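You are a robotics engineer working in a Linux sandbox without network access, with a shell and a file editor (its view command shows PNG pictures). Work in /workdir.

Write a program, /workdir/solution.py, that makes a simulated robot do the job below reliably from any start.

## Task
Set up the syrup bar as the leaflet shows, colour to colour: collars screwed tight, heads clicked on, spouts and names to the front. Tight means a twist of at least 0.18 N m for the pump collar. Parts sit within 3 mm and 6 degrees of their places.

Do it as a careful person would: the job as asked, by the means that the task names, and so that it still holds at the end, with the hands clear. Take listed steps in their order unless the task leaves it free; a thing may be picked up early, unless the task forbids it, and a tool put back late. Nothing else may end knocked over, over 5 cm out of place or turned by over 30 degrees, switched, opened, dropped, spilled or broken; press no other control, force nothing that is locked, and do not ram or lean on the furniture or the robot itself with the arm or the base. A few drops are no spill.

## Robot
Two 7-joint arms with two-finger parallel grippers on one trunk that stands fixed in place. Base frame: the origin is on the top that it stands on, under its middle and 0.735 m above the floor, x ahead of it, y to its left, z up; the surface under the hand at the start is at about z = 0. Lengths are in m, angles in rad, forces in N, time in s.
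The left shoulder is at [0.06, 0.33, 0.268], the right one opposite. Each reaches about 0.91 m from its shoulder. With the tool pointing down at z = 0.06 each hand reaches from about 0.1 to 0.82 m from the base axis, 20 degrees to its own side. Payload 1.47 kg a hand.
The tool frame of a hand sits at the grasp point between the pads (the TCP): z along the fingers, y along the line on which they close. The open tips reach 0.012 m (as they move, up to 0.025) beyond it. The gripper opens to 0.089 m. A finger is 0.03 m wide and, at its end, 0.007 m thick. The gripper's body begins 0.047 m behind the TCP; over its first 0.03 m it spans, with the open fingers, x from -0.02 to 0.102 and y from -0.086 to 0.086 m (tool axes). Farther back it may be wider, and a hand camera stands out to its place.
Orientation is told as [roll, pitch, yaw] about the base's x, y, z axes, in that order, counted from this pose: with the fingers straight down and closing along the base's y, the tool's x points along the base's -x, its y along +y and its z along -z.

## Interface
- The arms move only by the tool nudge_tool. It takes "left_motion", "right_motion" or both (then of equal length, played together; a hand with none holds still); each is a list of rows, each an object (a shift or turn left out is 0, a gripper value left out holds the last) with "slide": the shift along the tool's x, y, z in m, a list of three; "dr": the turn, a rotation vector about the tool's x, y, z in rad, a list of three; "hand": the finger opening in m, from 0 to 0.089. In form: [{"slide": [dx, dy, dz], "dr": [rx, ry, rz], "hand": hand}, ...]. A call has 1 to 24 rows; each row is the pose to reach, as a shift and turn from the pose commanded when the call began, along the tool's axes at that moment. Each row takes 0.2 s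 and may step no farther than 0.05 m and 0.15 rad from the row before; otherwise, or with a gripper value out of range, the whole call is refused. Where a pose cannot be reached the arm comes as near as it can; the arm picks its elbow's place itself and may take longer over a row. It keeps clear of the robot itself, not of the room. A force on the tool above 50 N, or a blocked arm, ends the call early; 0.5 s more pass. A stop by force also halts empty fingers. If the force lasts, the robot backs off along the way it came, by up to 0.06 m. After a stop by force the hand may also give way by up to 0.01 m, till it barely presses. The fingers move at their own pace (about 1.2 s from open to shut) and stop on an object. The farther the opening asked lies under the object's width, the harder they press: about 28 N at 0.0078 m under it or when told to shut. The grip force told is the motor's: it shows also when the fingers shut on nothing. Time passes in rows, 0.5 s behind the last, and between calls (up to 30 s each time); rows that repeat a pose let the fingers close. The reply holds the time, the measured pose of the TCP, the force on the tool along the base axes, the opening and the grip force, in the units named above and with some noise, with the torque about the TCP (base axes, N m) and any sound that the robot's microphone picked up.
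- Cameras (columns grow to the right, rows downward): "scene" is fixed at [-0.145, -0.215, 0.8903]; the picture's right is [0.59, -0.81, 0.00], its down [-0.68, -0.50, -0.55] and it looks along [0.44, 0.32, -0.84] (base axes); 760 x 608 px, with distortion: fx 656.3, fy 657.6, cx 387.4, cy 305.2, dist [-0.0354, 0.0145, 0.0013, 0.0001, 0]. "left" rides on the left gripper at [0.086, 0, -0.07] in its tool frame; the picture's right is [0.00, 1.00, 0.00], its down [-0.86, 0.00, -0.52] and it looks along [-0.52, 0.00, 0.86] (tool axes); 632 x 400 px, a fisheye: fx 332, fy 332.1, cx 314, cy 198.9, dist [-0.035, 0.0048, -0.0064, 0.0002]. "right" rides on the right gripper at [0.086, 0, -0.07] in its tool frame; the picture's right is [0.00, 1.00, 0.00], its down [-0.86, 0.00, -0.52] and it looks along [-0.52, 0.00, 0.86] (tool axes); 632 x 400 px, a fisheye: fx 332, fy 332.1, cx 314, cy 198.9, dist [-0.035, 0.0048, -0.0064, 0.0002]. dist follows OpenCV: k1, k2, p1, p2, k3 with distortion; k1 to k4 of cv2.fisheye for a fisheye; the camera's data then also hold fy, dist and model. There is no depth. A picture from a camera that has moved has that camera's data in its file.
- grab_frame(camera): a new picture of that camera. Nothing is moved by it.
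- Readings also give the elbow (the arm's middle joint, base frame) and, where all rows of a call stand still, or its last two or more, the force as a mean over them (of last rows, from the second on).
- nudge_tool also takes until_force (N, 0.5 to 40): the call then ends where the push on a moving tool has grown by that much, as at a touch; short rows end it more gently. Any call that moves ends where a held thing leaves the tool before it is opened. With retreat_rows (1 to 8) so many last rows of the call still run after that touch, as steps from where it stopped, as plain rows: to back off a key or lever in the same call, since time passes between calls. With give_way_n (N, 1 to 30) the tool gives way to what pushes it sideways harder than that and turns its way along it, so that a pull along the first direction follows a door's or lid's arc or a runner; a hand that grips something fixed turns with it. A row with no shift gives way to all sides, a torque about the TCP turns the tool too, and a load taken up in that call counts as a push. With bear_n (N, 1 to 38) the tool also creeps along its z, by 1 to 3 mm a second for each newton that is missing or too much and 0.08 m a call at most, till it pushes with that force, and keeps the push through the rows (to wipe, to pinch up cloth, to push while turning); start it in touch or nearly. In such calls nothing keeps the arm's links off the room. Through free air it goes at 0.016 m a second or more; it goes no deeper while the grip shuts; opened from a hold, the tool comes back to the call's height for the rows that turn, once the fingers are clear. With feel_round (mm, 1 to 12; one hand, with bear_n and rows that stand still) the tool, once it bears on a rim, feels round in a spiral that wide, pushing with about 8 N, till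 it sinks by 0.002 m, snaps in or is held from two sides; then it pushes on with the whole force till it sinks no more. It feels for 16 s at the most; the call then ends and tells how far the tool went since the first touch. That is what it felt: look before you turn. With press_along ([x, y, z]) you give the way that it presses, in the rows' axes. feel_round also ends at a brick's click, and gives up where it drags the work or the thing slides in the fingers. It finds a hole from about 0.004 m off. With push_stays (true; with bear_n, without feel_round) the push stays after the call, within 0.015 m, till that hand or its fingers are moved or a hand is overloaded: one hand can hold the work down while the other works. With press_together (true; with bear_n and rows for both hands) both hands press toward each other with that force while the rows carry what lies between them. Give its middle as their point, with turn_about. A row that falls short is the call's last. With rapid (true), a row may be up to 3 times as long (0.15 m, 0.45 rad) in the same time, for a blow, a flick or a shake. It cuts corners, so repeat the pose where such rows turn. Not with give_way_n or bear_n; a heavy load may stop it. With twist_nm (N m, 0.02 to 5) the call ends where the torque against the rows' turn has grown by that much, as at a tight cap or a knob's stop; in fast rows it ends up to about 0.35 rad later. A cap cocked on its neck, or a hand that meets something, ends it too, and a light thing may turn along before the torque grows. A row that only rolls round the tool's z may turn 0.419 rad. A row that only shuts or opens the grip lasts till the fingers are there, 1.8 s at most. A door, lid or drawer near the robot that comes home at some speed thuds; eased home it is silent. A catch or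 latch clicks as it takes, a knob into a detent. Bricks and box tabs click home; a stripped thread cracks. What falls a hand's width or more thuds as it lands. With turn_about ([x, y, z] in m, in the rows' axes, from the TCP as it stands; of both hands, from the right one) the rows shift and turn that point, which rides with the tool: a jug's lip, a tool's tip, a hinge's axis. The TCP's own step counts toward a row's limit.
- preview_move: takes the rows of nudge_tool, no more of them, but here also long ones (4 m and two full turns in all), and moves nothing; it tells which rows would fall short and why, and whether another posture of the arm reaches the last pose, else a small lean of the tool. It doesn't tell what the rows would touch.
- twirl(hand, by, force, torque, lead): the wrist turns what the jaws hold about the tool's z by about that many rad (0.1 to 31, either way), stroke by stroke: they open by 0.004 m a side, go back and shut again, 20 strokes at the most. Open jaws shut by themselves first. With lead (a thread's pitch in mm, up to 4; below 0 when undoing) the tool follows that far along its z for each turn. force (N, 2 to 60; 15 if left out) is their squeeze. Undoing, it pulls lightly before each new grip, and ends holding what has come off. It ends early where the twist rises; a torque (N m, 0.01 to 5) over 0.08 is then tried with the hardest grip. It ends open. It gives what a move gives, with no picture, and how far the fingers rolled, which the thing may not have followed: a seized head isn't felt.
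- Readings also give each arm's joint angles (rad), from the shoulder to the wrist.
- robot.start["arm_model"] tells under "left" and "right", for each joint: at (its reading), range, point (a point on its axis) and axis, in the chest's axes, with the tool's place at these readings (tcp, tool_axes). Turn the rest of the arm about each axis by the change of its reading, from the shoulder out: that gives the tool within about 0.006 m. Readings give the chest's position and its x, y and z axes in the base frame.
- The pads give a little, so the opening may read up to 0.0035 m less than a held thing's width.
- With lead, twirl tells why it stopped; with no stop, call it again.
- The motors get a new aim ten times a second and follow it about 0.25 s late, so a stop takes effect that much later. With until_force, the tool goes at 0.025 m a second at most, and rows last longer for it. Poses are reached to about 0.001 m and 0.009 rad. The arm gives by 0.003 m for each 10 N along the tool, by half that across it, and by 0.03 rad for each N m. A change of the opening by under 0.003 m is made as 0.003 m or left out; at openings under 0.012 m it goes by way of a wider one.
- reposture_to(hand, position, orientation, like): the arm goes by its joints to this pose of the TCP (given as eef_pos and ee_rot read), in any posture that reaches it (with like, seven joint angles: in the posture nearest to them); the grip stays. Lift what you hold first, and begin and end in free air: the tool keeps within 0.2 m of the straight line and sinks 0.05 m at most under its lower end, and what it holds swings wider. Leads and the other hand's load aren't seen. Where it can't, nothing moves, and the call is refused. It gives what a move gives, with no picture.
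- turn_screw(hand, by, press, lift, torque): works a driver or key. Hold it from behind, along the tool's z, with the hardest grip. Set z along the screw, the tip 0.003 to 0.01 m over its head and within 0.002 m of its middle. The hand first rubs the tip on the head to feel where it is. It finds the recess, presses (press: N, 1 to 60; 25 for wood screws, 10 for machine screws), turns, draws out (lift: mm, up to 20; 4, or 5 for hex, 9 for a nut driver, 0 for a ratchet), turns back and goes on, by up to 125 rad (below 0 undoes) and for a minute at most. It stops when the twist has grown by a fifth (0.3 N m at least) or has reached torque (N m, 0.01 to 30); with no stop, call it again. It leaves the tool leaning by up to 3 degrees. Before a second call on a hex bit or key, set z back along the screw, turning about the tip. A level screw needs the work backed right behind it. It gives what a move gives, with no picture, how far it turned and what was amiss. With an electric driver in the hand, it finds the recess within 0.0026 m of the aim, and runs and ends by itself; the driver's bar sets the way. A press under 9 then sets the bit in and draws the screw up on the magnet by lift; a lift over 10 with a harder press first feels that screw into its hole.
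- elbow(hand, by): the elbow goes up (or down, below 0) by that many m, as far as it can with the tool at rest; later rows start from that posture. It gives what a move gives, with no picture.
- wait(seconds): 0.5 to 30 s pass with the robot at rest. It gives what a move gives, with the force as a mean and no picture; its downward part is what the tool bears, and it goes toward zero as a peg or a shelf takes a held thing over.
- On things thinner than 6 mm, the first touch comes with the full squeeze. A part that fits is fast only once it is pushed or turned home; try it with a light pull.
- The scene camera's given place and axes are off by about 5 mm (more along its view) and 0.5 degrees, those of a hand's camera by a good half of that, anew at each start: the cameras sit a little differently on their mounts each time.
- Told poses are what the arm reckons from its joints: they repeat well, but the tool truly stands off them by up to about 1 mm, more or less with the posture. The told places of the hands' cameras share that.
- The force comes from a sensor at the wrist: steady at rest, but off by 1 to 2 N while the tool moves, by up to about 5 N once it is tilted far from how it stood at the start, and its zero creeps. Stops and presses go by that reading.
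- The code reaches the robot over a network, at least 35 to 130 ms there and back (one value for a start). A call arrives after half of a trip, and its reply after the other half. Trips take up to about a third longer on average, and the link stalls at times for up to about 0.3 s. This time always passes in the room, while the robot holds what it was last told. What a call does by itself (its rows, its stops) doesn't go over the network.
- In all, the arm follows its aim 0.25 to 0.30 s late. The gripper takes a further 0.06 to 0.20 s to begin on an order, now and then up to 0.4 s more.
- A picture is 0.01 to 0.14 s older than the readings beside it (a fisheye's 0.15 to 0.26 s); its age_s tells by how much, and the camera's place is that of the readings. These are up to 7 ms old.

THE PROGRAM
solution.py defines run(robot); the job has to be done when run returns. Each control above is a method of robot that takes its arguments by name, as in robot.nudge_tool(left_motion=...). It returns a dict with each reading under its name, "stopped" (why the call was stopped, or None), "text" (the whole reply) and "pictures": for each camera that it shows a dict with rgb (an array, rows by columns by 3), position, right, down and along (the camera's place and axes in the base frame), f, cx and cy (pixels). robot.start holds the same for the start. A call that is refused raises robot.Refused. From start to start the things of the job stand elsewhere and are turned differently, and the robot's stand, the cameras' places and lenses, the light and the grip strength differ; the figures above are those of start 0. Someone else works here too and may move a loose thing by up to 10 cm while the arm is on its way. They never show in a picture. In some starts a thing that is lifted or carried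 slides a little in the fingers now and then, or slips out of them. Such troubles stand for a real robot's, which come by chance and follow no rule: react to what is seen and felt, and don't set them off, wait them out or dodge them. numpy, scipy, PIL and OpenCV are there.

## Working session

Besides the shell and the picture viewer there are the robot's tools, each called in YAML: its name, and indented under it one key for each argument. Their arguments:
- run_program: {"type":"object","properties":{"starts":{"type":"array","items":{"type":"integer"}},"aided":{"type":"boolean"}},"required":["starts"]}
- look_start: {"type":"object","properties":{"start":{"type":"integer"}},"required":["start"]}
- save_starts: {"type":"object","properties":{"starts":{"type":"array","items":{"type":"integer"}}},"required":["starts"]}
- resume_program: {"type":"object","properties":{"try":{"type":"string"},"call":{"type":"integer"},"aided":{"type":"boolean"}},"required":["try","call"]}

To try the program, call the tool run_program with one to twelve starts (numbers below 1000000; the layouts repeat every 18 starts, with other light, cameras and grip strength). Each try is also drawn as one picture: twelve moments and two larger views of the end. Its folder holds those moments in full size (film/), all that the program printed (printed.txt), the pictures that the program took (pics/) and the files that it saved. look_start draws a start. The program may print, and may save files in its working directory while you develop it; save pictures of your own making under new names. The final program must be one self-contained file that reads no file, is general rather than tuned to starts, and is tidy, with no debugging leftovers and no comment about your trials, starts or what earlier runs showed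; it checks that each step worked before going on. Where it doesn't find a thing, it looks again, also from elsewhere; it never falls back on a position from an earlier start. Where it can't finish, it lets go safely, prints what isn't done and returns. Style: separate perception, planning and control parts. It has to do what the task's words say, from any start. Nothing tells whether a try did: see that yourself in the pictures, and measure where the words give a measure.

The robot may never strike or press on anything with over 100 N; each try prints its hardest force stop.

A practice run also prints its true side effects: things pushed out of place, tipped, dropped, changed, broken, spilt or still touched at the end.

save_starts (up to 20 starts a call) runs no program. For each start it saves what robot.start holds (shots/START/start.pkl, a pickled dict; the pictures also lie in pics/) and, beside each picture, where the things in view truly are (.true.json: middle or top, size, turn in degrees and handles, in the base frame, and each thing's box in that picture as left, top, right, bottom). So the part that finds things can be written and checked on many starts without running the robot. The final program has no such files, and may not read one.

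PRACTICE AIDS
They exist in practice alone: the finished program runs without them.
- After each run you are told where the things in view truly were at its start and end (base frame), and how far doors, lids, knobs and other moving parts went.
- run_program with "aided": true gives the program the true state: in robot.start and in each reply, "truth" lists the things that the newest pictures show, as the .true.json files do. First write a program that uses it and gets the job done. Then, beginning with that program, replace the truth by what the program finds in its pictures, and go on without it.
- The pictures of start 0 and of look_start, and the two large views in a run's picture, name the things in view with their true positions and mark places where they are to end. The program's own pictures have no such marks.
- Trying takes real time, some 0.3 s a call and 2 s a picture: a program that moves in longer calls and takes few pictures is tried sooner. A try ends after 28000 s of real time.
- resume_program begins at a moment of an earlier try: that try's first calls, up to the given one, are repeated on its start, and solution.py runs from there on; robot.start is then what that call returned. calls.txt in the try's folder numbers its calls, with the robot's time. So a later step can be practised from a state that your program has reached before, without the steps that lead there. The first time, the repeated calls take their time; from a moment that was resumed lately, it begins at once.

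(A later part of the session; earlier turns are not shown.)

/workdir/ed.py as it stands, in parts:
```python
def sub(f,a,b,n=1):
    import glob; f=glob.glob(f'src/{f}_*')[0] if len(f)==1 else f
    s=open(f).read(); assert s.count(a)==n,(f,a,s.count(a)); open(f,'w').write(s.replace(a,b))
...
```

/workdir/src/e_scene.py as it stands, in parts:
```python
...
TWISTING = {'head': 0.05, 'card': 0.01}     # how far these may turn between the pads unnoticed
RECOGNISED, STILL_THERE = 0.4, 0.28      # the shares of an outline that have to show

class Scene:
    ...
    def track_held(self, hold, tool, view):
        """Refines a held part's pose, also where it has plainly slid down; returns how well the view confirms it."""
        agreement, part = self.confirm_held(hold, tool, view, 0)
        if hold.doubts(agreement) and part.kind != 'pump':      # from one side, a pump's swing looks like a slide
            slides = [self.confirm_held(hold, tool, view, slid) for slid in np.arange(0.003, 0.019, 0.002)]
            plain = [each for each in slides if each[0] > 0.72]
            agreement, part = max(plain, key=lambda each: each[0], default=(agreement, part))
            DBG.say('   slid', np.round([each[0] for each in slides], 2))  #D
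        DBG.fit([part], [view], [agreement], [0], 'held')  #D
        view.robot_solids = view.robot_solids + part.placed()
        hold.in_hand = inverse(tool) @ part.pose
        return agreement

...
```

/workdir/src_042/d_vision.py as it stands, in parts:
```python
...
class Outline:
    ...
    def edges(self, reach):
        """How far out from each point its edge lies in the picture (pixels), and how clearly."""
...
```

```bash
cd /workdir && cat src/fa_rescue.py src/g_control.py; cat x2.py; cat x.py
```

```text
# ======================================================================================
# Planning: taking up a fallen part and righting it from hand to hand
# ======================================================================================

PASS_PRICE = 3.0
STAND_OFF = 0.11        # from this far back a hand comes to a part that the other holds
MEETING_PLACES = [pose_of(at, (pitch, 0, yaw)) @ pose_of(turn=(0, roll + 0.1, 0))
                  for at in ((0.28, 0, 0.36), (0.34, 0, 0.42))
                  for pitch, yaw, roll in itertools.product((0, -0.5, 0.5), (0, -0.5, 0.5), ROUND)]


def hand_balls(grip, grasp):
    """Balls in a part's frame that cover a hand as it closes on it, with room to spare round its body."""
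    wrist = [(0, 0, z, 0.046) for z in (-0.17, -0.21)]
    body = np.vstack([LINK_BALLS[LINK_BALLS[:, 0] == TOOL, 1:], wrist]) + [0, 0, 0, 0.012]
    balls = np.vstack([body, finger_balls(grip.width), finger_balls(grip.opening)])
    return np.column_stack([carry(grasp, balls[:, :3]), balls[:, 3]])


@functools.cache
def rescue_grasps(kind):
    """Grips, tool poses in the part's frame, prices and hand balls of all ways to hold a fallen part."""
    grips, grasps, prices = zip(*[(grip, grasp, min(price, 1 + 0.2 * price))
                                  for grip in RESCUES[kind] for grasp, price in grasps_of(grip)])
    return grips, grasps, np.array(prices), np.array(list(map(hand_balls, grips, grasps)))


def leaves_room(hand, kind):
    """For which of the rescue grasps a hand that holds the part leaves room."""
    others = rescue_grasps(kind)[3]
    return gaps_between(others[..., :3], others[..., 3], hand).min(1) > 0.0005


@functools.cache
def possible_passes(kind):
    return np.array([leaves_room(hand, kind) for hand in rescue_grasps(kind)[3]])


def prices_to_seat(part, seat, things, now):
    """For each side and rescue grasp, the price of all the rest of the way to the seat."""
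    grips, grasps, handiness, _ = rescue_grasps(part.kind)
    fitting = np.array([bool(grip.fits) for grip in grips])
    prices = {side: np.full(len(grips), np.inf) for side in SIDES}
    for side, k in itertools.product(SIDES, np.flatnonzero(fitting)):
        way = plan_put(part, inverse(grasps[k]), seat, things, side, now)
        if way:
            prices[side][k] = 2 * way.price + handiness[k]
    for side in SIDES * 3:
        onward = np.where(possible_passes(part.kind), prices[other(side)], np.inf).min(1)
        prices[side] = np.where(fitting, prices[side], onward + PASS_PRICE + handiness)
    return prices


def cheapest_pick(part, offers, things, now, askew):
    """The best of the offers (a grip, a grasp and its price for each side) that a hand can take up, or None."""
    picks = []
    for grip, grasp, prices in offers:
        tool, loads = part.pose @ grasp, [load_balls(part, inverse(grasp))]
        if tool[2, 2] < -0.55 and abs(tool[2, 1]) < askew and lowest_fingertip(tool, grip.width) > -0.0012:
            picks += [Transfer(way.price + prices[way.side] + 5 * abs(tool[2, 1]), part, grip, grasp, way)
                      for way in reaches([tool], things, finger_balls(grip.opening), loads)]
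    return next((pick for pick in sorted(picks, key=lambda pick: pick.price) if np.isfinite(pick.price)
                 and has_room(pick.pick, things, finger_balls(pick.grip.opening), now)), None)


def plan_rescue(part, seat, things, now):
    """The best way to take up a part, however it lies, so that it can be passed on to its seat; or None."""
    things = [each for each in things if each is not part]
    grips, grasps, _, _ = rescue_grasps(part.kind)
    onward = prices_to_seat(part, seat, things, now)
    prices = [{side: onward[side][k] for side in SIDES} for k in range(len(grips))]
    return cheapest_pick(part, zip(grips, grasps, prices), things, now, 0.3)


def plan_haul(part, things, now):
    """Any way, even askew, to lift a hemmed-in part so that it can be laid on a free spot; or None."""
    offers = [(grip, grasp @ turn_about(grip.pad, (roll, 0, 0)), dict.fromkeys(SIDES, 4 * abs(roll)))
              for grip in RESCUES[part.kind] + HAULS.get(part.kind, ()) for grasp, _ in grasps_of(grip)
              for roll in (0, -0.25, 0.25, -0.5, 0.5)]
    return cheapest_pick(part, offers, [each for each in things if each is not part], now, 0.6)


class Meeting(NamedTuple):
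    price: float
    grip: Grip              # of the hand that takes the part
    grasp: np.ndarray
    postures: dict          # for each side, from the part back to the stand-off


def plan_meeting(grasps, things):
    """The price and both arms' postures for holding a part in the air with these grasps, one for each side."""
    between = unit(grasps['right'][:3, 2] - grasps['left'][:3, 2])
    facing = pose_of(turn=Rotation.align_vectors([(0, 1, 0)], [between])[0].as_matrix())
    prices, postures, fingers = 0.0, {}, finger_balls(WIDE_OPEN)
    for side in SIDES:
        tools = np.array([[place @ facing @ shifted(grasps[side], -grasps['left'][:3, 3]) @ pose_of((0, 0, -back))
                           for back in np.linspace(0, STAND_OFF, 3)] for place in MEETING_PLACES])
        postures[side], price = Space(side, things, fingers).rate(tools)
        looks_up = 1.5 * ramp(tools[:, 0, 2, :3] @ CAMERA_AXIS, -0.6, 0.6) + 2 * ramp(tools[:, 0, 2, 2], 0, 0.5)
        wrist_flipped = postures[side][..., 5].min(1) < 0.3
        prices = prices + price + looks_up + 3 * wrist_flipped
    for k in np.argsort(prices)[:np.isfinite(prices).sum()]:
        left, right = (np.column_stack(arm_balls(side, postures[side][k, 0]))[LINK_BALLS[:, 0] < TOOL]
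                       for side in SIDES)
        if gaps_between(left[:, :3], left[:, 3], right).min() > 0.04:
            return prices[k], {side: postures[side][k] for side in SIDES}
    return np.inf, None


def plan_pass(part, grip, in_hand, seat, things, side, now):
    """The meeting at which the other hand takes over a held part, or None."""
    grips, grasps, _, _ = rescue_grasps(part.kind)
    onward = np.where(leaves_room(hand_balls(grip, inverse(in_hand)), part.kind),
                      prices_to_seat(part, seat, things, now)[other(side)], np.inf)
    best = Meeting(np.inf, None, None, None)
    for k in np.argsort(onward)[:6]:
        price, postures = plan_meeting({side: inverse(in_hand), other(side): grasps[k]}, things)
        if price + onward[k] < best.price:
            best = Meeting(price + onward[k], grips[k], grasps[k], postures)
    return best if best.grip else None


def plan_set_down(part, in_hand, gap, things, side):
    """The postures and the tool pose with which a held part meets a free spot of the table, or None."""
    riding = finger_balls(gap) + load_balls(part, in_hand)
    tools = [tool_down(x, y, 0, yaw, wrap(upright_lean(in_hand), np.pi / 2))
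             for x, y, yaw in itertools.product((0.2, 0.3, 0.4), np.arange(-0.3, 0.55, 0.1), SQUARE)]
    tools = [raised(tool, headroom(tool, riding) - OVER_ALL) for tool in tools]
    ways = reaches(tools, things, riding + [(0, 0, 0.02, 0.06)], sides=[side])
    return (ways[0].postures, tools[ways[0].choice]) if ways else None


# ======================================================================================
# Control: the moves of one arm, and pictures
# ======================================================================================

class Trouble(Exception):
    """A step did not go as it should."""


class Arm:
    """One arm with its latest readings, its camera's mount and what it holds."""

    def __init__(self, robot, side):
        self.robot, self.side = robot, side
        self.mount = np.eye(4)      # the camera's true pose in the frame of its told pose
        self.hold = None
        self.read(robot.start)

    def read(self, reply):
        position, angles, self.joints, self.force, self.gap = (
            np.array(reply[f'{self.side}_{name}'], float)
            for name in ('eef_pos', 'ee_rot', 'joint angles', 'wrist_force', 'finger_gap'))
        self.pose = pose_of(position, Rotation.from_euler('xyz', angles).as_matrix() @ TOOL_DOWN)
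        DBG.reply(reply)  #D
        return reply

    def call(self, control, **arguments):
        try:
            return self.read(control(**arguments))
        except self.robot.Refused as refusal:
            raise Trouble(f'a move of the {self.side} arm was refused: {refusal}') from refusal

    def nudge(self, rows, **options):
        return self.call(self.robot.nudge_tool, **{f'{self.side}_motion': rows}, **options)

    def move(self, target, step=0.03, **options):
        """Goes straight to a tool pose; returns why it stopped early, if it did."""
        change = inverse(self.pose) @ target
        slide, turn = change[:3, 3], turn_of(change)
        count = int(min(max(length(slide) / step, length(turn) / min(10 * step, 0.1)) + 1, 24))
        return self.nudge([{'slide': (share * slide).tolist(), 'dr': (share * turn).tolist()}
                           for share in np.arange(1, count + 1) / count], **options)['stopped']

    def go(self, target, **options):
        """A move that has to arrive."""
        stopped = self.move(target, **options)
        if stopped or apart(self.pose, target) > 0.008:
            raise Trouble(f'the {self.side} hand did not get through: {stopped or "out of reach"}')

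    def push(self, shift):
        """Shifts the commanded pose along the base axes, whatever the tool bears on; returns the reply."""
        count = int(length(shift) / 0.02 + 1)
        return self.nudge([{'slide': (share * shift @ self.pose[:3, :3]).tolist()}
                           for share in np.arange(1, count + 1) / count])

    def press(self, idle, most, lowest):
        """Presses down step by step, giving way sideways, until a force or a height is reached or something snaps.

        Returns the shift of the commanded pose, and whether it snapped.
        """
        pushed, snapped = np.zeros(3), False
        while not snapped and (self.force - idle)[2] < most and self.pose[2, 3] > lowest and pushed[2] > -0.06:
            force = self.force - idle
            step = 0.00025 * force * [1, 1, 0] - (0.003 if force[2] < most - 27 else 0.0012) * UP
            reply = self.push(step)
            pushed, snapped = pushed + step, 'snap' in str(reply.get('heard'))
            if reply['stopped']:
                break
        return pushed, snapped

    def feel_down(self):
        """Bears down with what the hand holds, and circles until that sinks into its seat."""
        self.nudge([{}] * 3, bear_n=6, feel_round=2.5, press_along=(-UP @ self.pose[:3, :3]).tolist())

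    def grip(self, opening):
        self.nudge([{'hand': float(opening)}])

    def reposture(self, posture):
        """Goes to a posture by the joints; tells whether the robot took the order."""
        tool = tool_at(self.side, posture)
        angles = Rotation.from_matrix(tool[:3, :3] @ TOOL_DOWN).as_euler('xyz')
        try:
            reply = self.read(self.robot.reposture_to(
                hand=self.side, position=tool[:3, 3].tolist(), orientation=angles.tolist(), like=posture.tolist()))
        except self.robot.Refused:
            DBG.say('REFUSED', self.side, self.joints, posture.round(2))  #D
            return False
        if reply['stopped']:
            raise Trouble(f'the {self.side} arm was stopped: {reply["stopped"]}')
        return True

    def follow(self, postures):
        """Passes through postures. Where the robot finds no way by itself, it is led by shorter steps."""
        for posture in postures:
            for between in np.linspace(self.joints, posture, 5)[1:]:
                if self.reposture(posture):
                    break
                if not self.reposture(between):
                    self.go(tool_at(self.side, between))

    def twirl(self, **options):
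        return self.call(self.robot.twirl, hand=self.side, **options)

    def rest(self):
        """Stands still for a moment; returns the mean force on the tool."""
        self.call(self.robot.wait, seconds=0.5)
        return self.force

    def riding(self):
        """Balls that cover the fingers and what they hold."""
        return finger_balls(self.gap) + (load_balls(self.hold.part, self.hold.in_hand) if self.hold else [])

    def still_holds(self):
        """The held part still stops the fingers, if only with a thinner place."""
        return self.gap > self.hold.grip.squeeze + 0.002

    def is_low(self):
        return headroom(self.pose, self.riding()) > 0.004

    def rise(self):
        if self.is_low():
            self.go(raised(self.pose, headroom(self.pose, self.riding())))

    def release(self, thing):
        self.grip((self.hold.grip if self.hold else GRIPS[thing.kind]).opening)
        self.hold = None
        self.move(raised(self.pose, 0.03), step=0.01)


class Hold:
    """A part in a hand."""

    def __init__(self, part, grip, in_hand, way_back=None):
        self.part, self.grip, self.in_hand, self.way_back = part, grip, in_hand, way_back
        # How well the hand's camera should show it while it has not slipped; clear parts have fainter edges.
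        self.agreement = 0.66 if part.kind in ('bottle', 'pump') else 0.83
        self.in_doubt = False
        self.misses = 0

    def doubts(self, agreement):
        return agreement < 0.7 * self.agreement

    def pads(self):
        """The pose between the pads, in the tool's frame, with y on the closing line and z along the part."""
        along = (self.in_hand @ pose_of(turn=self.grip.end))[:3, 2]
        return pose_of(self.grip.pad, (0, np.arctan2(along[0], along[2]), 0))


def view_from(picture, camera, arms):
    """A view from a picture that was taken with the arms as they stand."""
    solids = body_solids({side: arm.joints for side, arm in arms.items()},
                         {side: arm.gap for side, arm in arms.items()}, camera)
    DBG.picture(picture, camera, arms)  #D
    if camera not in arms:
        return View(picture, np.eye(4), solids)
    arm = arms[camera]
    fingertips = Thing('fingertips', pose=arm.pose) if arm.gap > WIDE_OPEN - 0.001 else None
    return View(picture, arm.mount, solids, fingertips)
import re,glob,collections,numpy as np
D=collections.defaultdict(list)
for f in sorted(glob.glob('runs/0[23]*/log.txt')):
    if int(f[5:8])<22: continue
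    for l in open(f):
        m=re.search(r'p(\d+) +held \w+ (\w+) (\S+)/0.00 .* err \[(.*?)\] true (\S+) (\S+)',l)
        if m: D[m[2]].append((float(m[3]),np.linalg.norm(np.array(m[4].split(),float)),f[5:-8],m[1]))
for k,v in D.items():
    a=np.array([x[:2] for x in v]); print(k,len(a))
    bins=[0,.2,.3,.4,.45,.5,.58,.7,.8,1.01]
    for lo,hi in ((0,1.8),(1.8,3),(3,5),(5,30)):
        s=a[(a[:,1]>=lo)&(a[:,1]<hi),0]; print(f'  err {lo}-{hi}:',np.histogram(s,bins)[0])
print(bins)
print()
from dv import *
from uc import scene_of
MID={'bottle':(0,0,.061),'pump':(0,0,-.032),'collar':(0,0,.009),'head':(0,-.016,.012),'card':(0,0,.023)}
cases=collections.defaultdict(list)
for k,v in D.items():
    for a,e,run,n in v:
        if a<(.46 if k in ('pump','bottle') else .58) and k!='pump': cases[run].append((int(n),k,a,e))
out=[]
for run,cs in cases.items():
    R={r['n']:r for r in runviews(run+'/')} if 0 else {r['n']:r for r in runviews(run)}
    cnt=collections.Counter()
    for n,k,a,e in cs:
        cnt[k]+=1
        if cnt[k]>3 or n not in R: continue
        r=R[n]; v=rv(r)
        if not v.load: continue
        S=scene_of(r); _,c,ih=v.load; h=Hold(S.parts[k][c],GRIPS[k],ih)
        P0=v.tool@ih; ok=''; ag=S.track_held(h,v.tool,v); P=v.tool@h.in_hand
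        errs=[((carry(P,MID[k])-o['centre'])*1000,o['tilt']) for o in r['truth'] if o['name'].split()[-1]==k]
        err,tilt=min(errs,key=lambda x:length(x[0]))
        h.doubts(ag) and print('doubt',k,round(e,1),end='; ') or h.doubts(ag) or out.append(f'{k} {run} p{n} was {a:.2f} {e:.1f} -> {ok} {ag:.2f} {(err@level_axes(v.tool)).round(1)} tilt {np.degrees(tilt_of(P)):.1f} true {tilt}')
print('\n'.join(sorted(out)))
import sys; sys.argv=['cs.py','0','0']
exec(open('cs.py').read())
S=scene(17,0); S.caddy.pose=flat_pose(.314,.189,np.radians(162))
for k in KINDS:
    for c in COLOURS: S.parts[k][c].pose=seat_of(k,c,S.caddy.pose)
card=S.parts['card']['green']
def lay(x,y,a): return flat_pose(x,y,a,.0015)@pose_of(turn=(-np.pi/2,0,0))@pose_of((0,0,-.023))
if __name__=='__main__':
  for a in (112,22,67):
    card.pose=lay(.185,.342,np.radians(a)); t=plan_rescue(card,S.seat(card),S.things,now); h=plan_haul(card,S.things,now)
    print(a,t and (t.price,t.pick.side),h and (h.price,h.pick.side))
  for y in np.arange(.5,.24,-.03):
    row=''
    for x in np.arange(.14,.3,.02):
        card.pose=lay(x,y,np.radians(112)); h=plan_haul(card,S.things,now); row+=h.pick.side[0] if h else '.'
    print(round(y,2),row,flush=True)
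```

```bash
cd /workdir && sed -i 's/each\[0\] > 0.72\]/each[0] > 0.6]/' src/e_scene.py && cp solution.py /tmp/sol_keep.py && cat dv.py | head -40 && time python3 x2.py 2>&1 | sed -n '1,200p' | cut -c1-600
```

```text
from dev import *
import numpy as np, cv2, os
globals().update(lib())
def finger_scene(pic,gap):
    if pic['model']!='fisheye': return []
    v=View(pic,np.eye(4),[]); c=np.sqrt(1-.5155**2)
    cam=pose_of((.086,0,-.07),np.column_stack([[0,1,0],[-c,0,-.5155],[-.5155,0,c]]))
    T=v.told@inverse(cam); return [(s,T) for s in finger_solids(gap)]
def mk(f,mount=None,gap=.089):
    p=picture(f); v=View(p,np.eye(4) if mount is None else mount,finger_scene(p,gap)); v.name=f.split('/')[-1]; v.raw=p['rgb']; return v
def draw(view,things,scale=3,box=None,reach=3,others=(),fingers=False,gamma=.75):
    im=np.clip(255*(view.raw[...,::-1]/255.)**gamma,0,255).astype(np.uint8); im=cv2.resize(im,None,fx=scale,fy=scale,interpolation=cv2.INTER_CUBIC)
    allp=[]
    for t in things:
        sc=Obstacles(view.robot_solids+[p for o in list(things)+list(others) if o is not t for p in o.placed()])
        o=Outline(t,t.pose,view,sc)
        if not len(o.points): continue
        d,w=o.edges(reach); allp.append(o.pixels)
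        for p,n,di,wi in zip(o.pixels,o.normals,d,w):
            a=((p+.5)*scale-.5); cv2.circle(im,tuple((a*8).astype(int)),8,(255,255,0),-1,cv2.LINE_AA,3)
            if wi>.2: b=((p+di*n+.5)*scale-.5); cv2.circle(im,tuple((b*8).astype(int)),8,(255,0,255),-1,cv2.LINE_AA,3)
    if fingers:
        for s,T in view.robot_solids:
            P,_=Outline.trace(carry(T,s.corners),view.pose[:3,3],.005,8); cv2.polylines(im,[((view.project(P)+.5)*scale).astype(np.int32)],True,(0,255,0),1)
    if box:
        c=np.vstack(allp).mean(0)*scale if allp else (0,0); x=int(np.clip(c[0]-box/2,0,im.shape[1]-box)); y=int(np.clip(c[1]-box/2,0,im.shape[0]-box)); im=im[y:y+box,x:x+box]
    im=im[::-1,::-1].copy() if view.fisheye else im.copy()
    cv2.putText(im,getattr(view,'name',''),(4,14),0,.45,(255,255,255),1); return im
def from_truth(t):
    n=t['name']; col=n.split()[0] if n.split()[0] in COLOURS else None
    kind={'bottle':'bottle','pump':'pump','collar':'collar','head':'head','card':'card','caddy':'caddy'}[n.split()[-1]]
    a=np.radians(t['yaw']); c=np.array(t['centre']); z=t['foot_top_z'][0]+(0.108 if kind=='pump' else 0)
    T=flat_pose(c[0],c[1],a,z)
    if kind=='head': T=T@pose_of((0,.016,0))
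    return Thing(kind,col,T)
np.set_printoptions(precision=2,suppress=True,linewidth=200)
def resid(things,views,allt):
    for t in things:
        R=[]
        for v in views:
bottle 355
  err 0-1.8: [ 13   3   3   0   1   8  31  84 183]
  err 1.8-3: [0 0 1 0 0 2 1 4 6]
  err 3-5: [4 0 0 0 0 0 0 0 0]
  err 5-30: [9 0 0 0 0 0 0 0 0]
pump 377
  err 0-1.8: [  0   1   5   5  18  54  80  75 113]
  err 1.8-3: [0 1 1 2 1 0 5 4 3]
  err 3-5: [0 1 1 0 0 0 0 0 0]
  err 5-30: [2 4 0 0 0 0 0 0 0]
collar 306
  err 0-1.8: [  0   0   0   0   0   0   0   1 240]
  err 1.8-3: [0 0 0 0 0 2 0 1 5]
  err 3-5: [4 0 0 0 0 0 0 0 0]
  err 5-30: [ 7  2  4  2 14 21  1  0  0]
head 279
  err 0-1.8: [  0   0   0   0   0   1   0  15 249]
  err 1.8-3: [0 0 0 0 0 2 1 2 3]
  err 3-5: [0 0 0 0 1 0 0 0 0]
  err 5-30: [4 1 0 0 0 0 0 0 0]
card 486
  err 0-1.8: [  0   0   1   1   2   6  19  12 390]
  err 1.8-3: [ 0  0  1  0  0  0  5  5 27]
  err 3-5: [3 1 0 0 0 0 0 1 2]
  err 5-30: [8 2 0 0 0 0 0 0 0]
[0, 0.2, 0.3, 0.4, 0.45, 0.5, 0.58, 0.7, 0.8, 1.01]

doubt collar 3.6; doubt collar 5.8; doubt collar 6.0; doubt head 2.7; doubt head 3.0; doubt bottle 31.1; doubt collar 3.7; doubt collar 3.6; doubt collar 7.5; doubt bottle 1.9; doubt card 0.4; doubt card 2.6; doubt bottle 30.1; doubt collar 4.4; doubt collar 9.8; doubt collar 9.9; doubt collar 2.4; doubt card 1.2; doubt card 1.0; bottle 023_start121 p29 was 0.14 4.1 ->  0.93 [ 0.7  0.  -0.2] tilt 0.0 true 0
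bottle 023_start151 p34 was 0.07 5.3 ->  0.90 [-0.8  0.2 -0.1] tilt 0.4 true 2
bottle 023_start165 p23 was 0.03 15.5 ->  0.90 [-0.2 -0.2 -0.2] tilt 0.1 true 1
bottle 023_start168 p23 was 0.04 14.7 ->  0.79 [-1.  -0.2 -0.9] tilt 0.2 true 0
bottle 023_start170 p17 was 0.11 15.2 ->  0.62 [0.8 0.4 0.6] tilt 0.3 true 1
bottle 023_start174 p23 was 0.08 15.8 ->  0.76 [-0.9  0.3 -1. ] tilt 0.3 true 0
bottle 023_start177 p17 was 0.10 17.4 ->  0.83 [0.  0.2 0.5] tilt 0.2 true 0
bottle 027_start12 p147 was 0.19 1.6 ->  0.94 [-1.6 -0.5 -2.6] tilt 0.1 true 0
bottle 027_start12 p152 was 0.18 0.5 ->  0.66 [-0.3 -0.1  0.4] tilt 0.2 true 2
bottle 027_start15 p39 was 0.25 1.5 ->  0.64 [-0.  -0.6  0.5] tilt 0.3 true 1
bottle 028_start187 p29 was 0.06 4.8 ->  0.86 [-0.7  0.   0.3] tilt 0.2 true 1
bottle 028_start187 p34 was 0.22 1.6 ->  0.66 [-0.3  0.6  1.5] tilt 0.1 true 0
bottle 028_start188 p30 was 0.00 3.3 ->  0.66 [-0.3 -0.4  3.3] tilt 0.1 true 1
bottle 028_start197 p28 was 0.06 6.7 ->  0.89 [-1.4  0.1  0.8] tilt 0.2 true 1
bottle 028_start197 p39 was 0.07 3.8 ->  0.76 [-0.5  0.2 -1.9] tilt 0.3 true 0
bottle 037_start48 p44 was 0.34 0.6 ->  0.83 [-0.5 -0.1 -2.2] tilt 0.2 true 0
bottle 037_start51 p53 was 0.09 1.1 ->  0.66 [-0.5 -0.3  1. ] tilt 0.2 true 0
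bottle 037_start53 p44 was 0.00 0.4 ->  0.66 [-0.2 -0.   0.3] tilt 0.3 true 0
bottle 037_start53 p49 was 0.00 0.5 ->  0.66 [ 0.1 -0.1  0.5] tilt 0.1 true 0
bottle 037_start53 p54 was 0.00 1.4 ->  0.66 [0.3 0.2 1.3] tilt 0.1 true 1
bottle 037_start59 p23 was 0.07 5.9 ->  0.84 [-0.3  0.  -1.1] tilt 0.2 true 0
bottle 037_start59 p28 was 0.15 5.3 ->  0.85 [-1.9 -0.1 -2.1] tilt 0.2 true 1
bottle 037_start59 p31 was 0.35 1.2 ->  0.82 [-1.1  0.  -0.6] tilt 0.1 true 1
card 023_start121 p145 was 0.04 5.8 ->  0.88 [-0.5 -0.1  0.7] tilt 0.3 true 0
card 023_start162 p111 was 0.47 1.7 ->  0.62 [-0.2 -0.1  0.2] tilt 0.2 true 2
card 023_start165 p121 was 0.27 7.1 ->  0.97 [-1.7 -0.3 -0.3] tilt 0.3 true 2
card 023_start168 p117 was 0.11 7.7 ->  1.00 [-0.7  0.   0.2] tilt 0.1 true 0
card 023_start170 p155 was 0.00 8.3 ->  0.66 [-0.7  0.3  0.8] tilt 0.3 true 2
card 023_start174 p114 was 0.20 8.6 ->  1.00 [-2.8  0.  -0.4] tilt 0.3 true 1
card 023_start177 p141 was 0.06 3.5 ->  0.94 [-0.3  0.5  0.8] tilt 0.1 true 0
card 023_start177 p151 was 0.01 5.2 ->  0.70 [ 0.8 -0.1  0.8] tilt 0.2 true 0
card 023_start177 p162 was 0.00 8.5 ->  0.68 [ 1.8 -0.5  1. ] tilt 0.1 true 0
card 028_start180 p150 was 0.08 11.1 ->  0.93 [-0.2 -0.7 -0.3] tilt 0.1 true 1
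card 028_start188 p143 was 0.44 1.7 ->  0.64 [ 1.9  0.5 -7.3] tilt 0.1 true 0
card 028_start193 p162 was 0.01 3.1 ->  1.00 [ 0.  -0.6  0. ] tilt 0.2 true 0
card 028_start197 p132 was 0.04 4.8 ->  0.62 [ 1.6 -0.   1. ] tilt 0.2 true 2
card 029_start26 p32 was 0.38 0.2 ->  0.76 [ 0.2 -0.  -8.3] tilt 0.6 true 0
card 029_start31 p40 was 0.06 6.8 ->  0.98 [-0.6 -0.9 -0. ] tilt 0.7 true 1
card 037_start48 p217 was 0.20 3.7 ->  0.78 [ 3.7  0.8 -5.7] tilt 0.1 true 6
card 037_start48 p227 was 0.09 6.9 ->  1.00 [0.4 0.  0. ] tilt 0.2 true 2
card 037_start56 p208 was 0.50 1.3 ->  0.61 [ 0.4 -0.5  0. ] tilt 0.1 true 0
card 037_start58 p190 was 0.53 1.0 ->  0.74 [-0.1  0.  -0.3] tilt 0.2 true 3
card 037_start58 p192 was 0.57 1.0 ->  0.78 [ 0.3  0.  -5.5] tilt 0.1 true 4
collar 023_start165 p78 was 0.03 10.6 ->  1.00 [-0.7  0.2  0.6] tilt 0.1 true 0
collar 023_start168 p67 was 0.05 10.4 ->  1.00 [ 1.  -0.1  1.1] tilt 0.2 true 1
collar 023_start170 p69 was 0.07 10.7 ->  1.00 [-1.4  0.8 -0. ] tilt 0.1 true 0
collar 023_start174 p61 was 0.03 10.1 ->  0.97 [-0.2 -0.1  0.1] tilt 0.1 true 0
collar 023_start177 p75 was 0.15 10.6 ->  0.97 [-0.3 -0.3 -0.1] tilt 0.3 true 0
collar 023_start177 p88 was 0.09 8.5 ->  0.94 [ 0.3 -0.3  1.6] tilt 0.3 true 7
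collar 027_start9 p190 was 0.52 1.9 ->  1.00 [-0.3  0.4  0.5] tilt 0.1 true 3
head 023_start165 p109 was 0.07 10.0 ->  0.98 [-0.8  0.1 -0.4] tilt 0.2 true 0
head 023_start168 p99 was 0.12 9.7 ->  0.96 [-1.3  0.3 -1.6] tilt 0.2 true 0
head 023_start170 p114 was 0.49 3.2 ->  0.66 [-2.   0.1 -3.4] tilt 0.2 true 10
head 023_start174 p103 was 0.19 9.6 ->  1.00 [-1.7 -0.5 -1.5] tilt 0.1 true 0
head 023_start177 p121 was 0.29 10.3 ->  0.86 [-0.3  0.4  0.9] tilt 0.1 true 0
head 037_start49 p193 was 0.57 0.7 ->  0.73 [ 0.   0.1 -1.8] tilt 0.1 true 0
real	0m16.482s
user	0m13.941s
sys	0m1.721s
```

```bash
cd /workdir && python3 - <<'E'
from ed import *
sub('e',"each[0] > 0.6]","each[0] > CLARITY[part.kind] + 0.02]")
sub('e',"RECOGNISED, STILL_THERE =","""# The share of a held part's outline that its hand's camera should confirm; clear parts have fainter edges.
CLARITY = {'bottle': 0.66, 'pump': 0.66, 'collar': 0.83, 'head': 0.83, 'card': 0.83}
RECOGNISED, STILL_THERE =""")
sub('g',"""        # How well the hand's camera should show it while it has not slipped; clear parts have fainter edges.
        self.agreement = 0.66 if part.kind in ('bottle', 'pump') else 0.83
""","""        self.agreement = CLARITY[part.kind]     # how well the hand's camera shows it while it has not slipped
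""")
E
diff -r src src_042 | grep -c '^[<>]'; cat dbg.py; cat src/b_shapes.py
```

```text
35
import pickle, time, traceback
class DBG:
    job=None; lines=[]; n=0; t=0; truth=[]; events=[]; t0=time.time(); stopped=None; STOP=99
    @classmethod
    def say(c,*a):
        c.lines.append(f'{c.t:5.0f} p{c.n-1:<3d} '+' '.join(map(str,a))); open('log.txt','a').write(c.lines[-1]+'\n')
    @classmethod
    def reply(c,r):
        c.t=r.get('time',c.t)
        if r.get('truth'): c.truth=r['truth']; c.watch()
        odd={k:v for k,v in r.items() if k=='heard' or 'leant' in k or 'reach' in k or 'short' in k}
        if odd or (r.get('stopped') and 'as was asked' not in r['stopped']): c.say('   reply',str(r.get('stopped'))[:150],odd)
    @classmethod
    def picture(c,p,cam,arms):
        q=dict(p); q['rgb']=cv2.imencode('.png',np.ascontiguousarray(p['rgb']))[1]
        j=c.job; st=[(t.kind,t.colour,t.pose) for t in j.scene.things] if j else []
        pickle.dump(dict(n=c.n,cam=cam,pic=q,q={h:a.joints for h,a in arms.items()},gaps={h:a.gap for h,a in arms.items()},tools={h:a.pose for h,a in arms.items()},
            mounts={h:a.mount.copy() for h,a in arms.items()},things=st,truth=c.truth,load={h:(a.hold.part.kind,a.hold.part.colour,a.hold.in_hand) for h,a in arms.items() if a.hold}),open(f'views{c.n//40:02d}.pkl','ab')); c.n+=1
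    @classmethod
    def true_of(c,t,pose):
        out=[]
        for o in c.truth:
            if o['name'].split()[-1]==t.kind and (t.kind in('collar','caddy') or o['name'].startswith(t.colour)):
                mid={'bottle':(0,0,.061),'pump':(0,0,-.032),'collar':(0,0,.009),'head':(0,-.016,.012),'card':(0,0,.023),'caddy':(0,0,.02)}[t.kind]
                out.append(((carry(pose,mid)-o['centre'])*1000,o))
        if not out: return ''
        e,o=min(out,key=lambda e:length(e[0])); s=f" err {e.round(1)} true {o['yaw']} {o['tilt']}"
        for a in c.job.hands.arms.values():
            if a.hold and str(a.hold.part)==str(t): s+=f" inh {(carry(inverse(a.pose),o['centre'])*1000).round(1)}"
        return s
    @classmethod
    def fit(c,body,views,shares,seen,tag='fit'):
        c.say('  ',tag,'; '.join(f'{t} {a:.2f}/{b:.2f}' for t,a,b in zip(body,shares,seen)),(body[0].pose[:3,3]*1000).round(1),f'{np.degrees(yaw_of(body[0].pose)):.1f} {np.degrees(tilt_of(body[0].pose)):.1f}',c.true_of(body[0],body[0].pose))
    @classmethod
    def note(c,what,t,arm,show=True):
        c.say(what if show else '   '+what,t,arm.side[0],(arm.pose[:3,3]*1000).round(1),'F',arm.force,'gap',arm.gap,'q',arm.joints.round(1))
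    @classmethod
    def survey(c,j):
        c.say('survey',[str(t) for t in j.scene.missing()],[(a.mount[:3,3]*1000).round(1) for a in j.arms.values()])
    @classmethod
    def trouble(c,j):
        c.say('TROUBLE',traceback.format_exc().strip().split('\n')[-1]); c.STOP-=1
        if c.STOP<=0: j.troubles=99
    @classmethod
    def found(c,t):
        if t.pose is not None: c.say('found',t,np.round(t.score,2),(t.pose[:3,3]*1000).round(1),f'{np.degrees(tilt_of(t.pose)):.0f}',c.true_of(t,t.pose))
    @classmethod
    def tried(c,*a): pass
    @classmethod
    def picked(c,arm): pass
    last={}; RESUME=None
    @classmethod
    def watch(c):
        held=[str(a.hold.part).split()[-1] for a in c.job.hands.arms.values() if a.hold] if c.job else []
        for o in c.truth:
            seen=c.last.setdefault(o['name'],[]); k=min(seen,key=lambda p:length(np.subtract(p['centre'],o['centre'])),default=None)
            d=9 if k is None else length(np.subtract(k['centre'],o['centre']))
            if o['name']=='pump collar' and len(seen)<3 and d>.01: seen.append(o); continue
            if k is None: seen.append(o); continue
            if d>.004 or abs(o['tilt']-k['tilt'])>4:
                if o['centre'][2]<.07 and o['name'].split()[-1] not in held or o['tilt']>20: c.say('MOVED',o['name'],k['centre'],'->',o['centre'],o['yaw'],o['tilt'])
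                if o['name']=='pump collar': seen.append(o)
                else: seen[:]=[o]
    @classmethod
    def snap(c,j):
        T=j.scene.things
        pickle.dump(dict(poses=[t.pose for t in T],done=[t in j.done for t in T],mounts={h:a.mount for h,a in j.hands.arms.items()}),open(f'snap{c.t:.1f}.pkl','wb'))
    @classmethod
    def resume(c,j):
        if not c.RESUME: return False
        d=pickle.load(open(c.RESUME,'rb'))
        for t,p,k in zip(j.scene.things,d['poses'],d['done']):
            t.pose=p
            if k: j.done.add(t); j.clicked.add(t)
        for h,a in j.hands.arms.items(): a.mount[:]=d['mounts'][h]
        j.hands.survey=lambda:None
        if any(d['done']): globals()['plan_caddy_slide']=lambda *a:None
        return True
    @classmethod
    def end(c): print('done',len(c.job.done),'pictures',c.n,'cpu %.0f'%time.process_time())
np.set_printoptions(suppress=True,linewidth=200)


# ======================================================================================
# The things of the job. Each frame has z up and the thing's front towards -y.
# ======================================================================================

COLOURS = ('yellow', 'red', 'green')
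PLACES = (-0.08, 0.0, 0.08)          # along the caddy, left to right as seen from its front
POCKET, POCKET_Y, POCKET_FLOOR = 0.052, 0.0175, 0.014
SLOT_Y, SLOT_FLOOR = -0.0385, 0.024
CADDY_TOP, HEAD_TOP = 0.04, 0.0238
SEAT_HEIGHTS = {'bottle': POCKET_FLOOR, 'pump': 0.136, 'collar': 0.123, 'head': 0.167, 'card': SLOT_FLOOR}
KINDS = tuple(SEAT_HEIGHTS)          # in the leaflet's order
BENEATH = {'bottle': (), 'pump': ('bottle',), 'collar': ('pump', 'bottle'), 'head': ('pump', 'collar', 'bottle'),
           'card': ()}
PITCH = {'pump': 0.062, 'card': 0.08}     # in the rack and in the holder
RACK_TOP = 0.12
HOLDER_FLOOR, HOLDER_TOP = 0.005, 0.015
LEAFLET_SIZE, LEAFLET_LEAN = (0.42, 0.302), 0.525


def shape_of(kind, paint):
    """The solids of a kind of thing. Parts have their origin where they bear on their seat."""
    if kind == 'bottle':
        return [block(paint, 0.0494, 0.0494, 0, 0.1, corner=0.0055, bevel=(0.002, 0.0095)),
                disc(paint, 0.028, 0.099, 0.122)]
    if kind == 'pump':
        return [disc(paint, 0.0258, 0, 0.003), disc(paint, 0.0145, 0.003, 0.0185, bevel=(0, 0.002)),
                disc('white', 0.008, 0.018, 0.0436), disc(paint, 0.0164, -0.029, 0, bevel=(0.001, 0)),
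                disc('white', 0.0055, -0.108, -0.029)]
    if kind == 'held pump':     # the stem is in the fingers' shadow, and the tube's end tells how it hangs
        flange, neck, stem, body, tube = shape_of('pump', paint)
        stem.paint = 'any'
        return [flange, neck, stem, body, tube, disc('white', 0.0055, -0.1081, -0.105, least_points=30)]
    if kind == 'collar':
        return [disc('black', 0.037, 0, 0.018, bevel=(0.001, 0.001))]
    if kind == 'head':
        return [disc(paint, 0.021, 0, 0.021), disc(paint, 0.026, 0.02, HEAD_TOP, bevel=(0.001, 0.002)),
                rod(paint, 0.0066, (0, -0.009, 0.018), (0, -0.04, 0.017)),
                rod(paint, 0.0064, (0, -0.0388, 0.0175), (0, -0.0417, 0.01))]
    if kind == 'card':
        return [block(paint, 0.0518, 0.003, 0, 0.046)]
    if kind == 'caddy':
        def wall(left, right, front, back, corner=0.0):
            return block('walnut', right - left, back - front, POCKET_FLOOR, CADDY_TOP,
                         ((left + right) / 2, (front + back) / 2), corner=corner, bevel=(0, 0.001))
        front, back = POCKET_Y - POCKET / 2, POCKET_Y + POCKET / 2
        return [*[block('white', POCKET + 0.004, POCKET + 0.004, 0.013, POCKET_FLOOR, (x, POCKET_Y)) for x in PLACES],
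                block(None, 0.256, 0.114, 0, 0.008, corner=0.011),
                block('walnut', 0.256, 0.114, 0.008, POCKET_FLOOR - 0.0002, corner=0.011),
                wall(-0.118, 0.118, -0.057, front), wall(-0.118, 0.118, back, 0.057),
                wall(-0.128, -0.08 - POCKET / 2, -0.057, 0.057, 0.011),
                wall(0.08 + POCKET / 2, 0.128, -0.057, 0.057, 0.011),
                wall(POCKET / 2 - 0.08, -POCKET / 2, -0.02, 0.05), wall(POCKET / 2, 0.08 - POCKET / 2, -0.02, 0.05),
                *[block('shade', 0.055, 0.006, CADDY_TOP, CADDY_TOP + 0.0002, (x, SLOT_Y)) for x in PLACES]]
    if kind == 'slot':          # its mouth, from the seat of its card; the short ends count as much as the sides
        rim = CADDY_TOP - SLOT_FLOOR
        ends = [block('shade', 0.0002, 0.005, rim, rim + 0.0002, (x, 0), least_points=60) for x in (-0.0281, 0.0281)]
        return [block('shade', 0.0564, 0.006, rim, rim + 0.0002), *ends]
    if kind == 'fingertips':
        return [block('shade', width, thick, back, tip, (0, sign * y)) for sign in (-1, 1)
                for width, thick, y, back, tip in ((0.0276, 0.002, 0.0453, -0.012, 0.0096),
                                                   (0.029, 0.006, 0.0493, -0.004, 0.0107))]
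    if kind == 'rack':
        return [block('pine', 0.176, 0.044, 0.112, RACK_TOP - 0.0002), block('white', 0.176, 0.068, 0, 0.004),
                *[block(None, 0.008, 0.044, 0, 0.112, (x, 0)) for x in (-0.084, 0.084)]]
    if kind == 'holder':
        return [block(None, 0.232, 0.038, 0, HOLDER_TOP)]
    if kind == 'leaflet':
        width, height = LEAFLET_SIZE
        sheet = pose_of(turn=(-LEAFLET_LEAN, 0, 0)) @ pose_of((0, 0.002, height / 2))
        return [Solid('white', (width, 0.004, height), sheet), block(None, width, 0.2, 0, 0.02, (0, 0.12))]
    if kind == 'wall':
        return [block(None, 4.0, 1.0, 0, 2.0, (0, 0.5))]
    return []


class Mark(NamedTuple):
    """A patch with a pattern, which tells apart poses that have the same outline."""
    points: list        # rows of points across the pattern
    normal: tuple
    plain: float        # along the rows, the brightness of a face without the mark varies by less
    flips: list


MARKS = {
    # the name
    'card': Mark([[(x, -0.0015, z) for x in np.linspace(-0.02, 0.02, 21)] for z in np.linspace(0.031, 0.04, 4)],
                 (0, -1, 0), 0.1, [turn_about(0.023 * UP, np.pi * axis) for axis in np.eye(3)]),
    # the wide mouth
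    'collar': Mark([[(r * np.cos(a), r * np.sin(a), 0) for r in (0.0115, 0.016)] for a in np.arange(24) * np.pi / 12],
                   (0, 0, -1), 0.27, [turn_about(0.009 * UP, (np.pi, 0, 0))]),
}


class Thing:
    """Something in the room and where it is believed to be."""

    def __init__(self, kind, colour=None, pose=None, held=False):
        self.kind, self.colour, self.pose = kind, colour, pose
        self.solids = shape_of('held pump' if held and kind == 'pump' else kind, colour)
        self.corners = np.array([corner for solid in self.solids for corner in solid.corners])

    def __str__(self):
        return f'{self.colour} {self.kind}' if self.colour else self.kind

    def placed(self):
        return [] if self.pose is None else [(solid, self.pose) for solid in self.solids]


def names(things):
    return ', '.join(map(str, things))


def obstacles_of(things):
    return Obstacles([placed for thing in things for placed in thing.placed()])


def seat_of(kind, colour, caddy):
    """Where a part of this kind and colour belongs, for a pose of the caddy."""
    return caddy @ pose_of((PLACES[COLOURS.index(colour)], SLOT_Y if kind == 'card' else POCKET_Y, SEAT_HEIGHTS[kind]))


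def is_at_seat(thing, caddy):
    return (thing.kind in SEAT_HEIGHTS and thing.pose is not None
            and apart(thing.pose, seat_of(thing.kind, thing.colour, caddy)) < 0.012)
```

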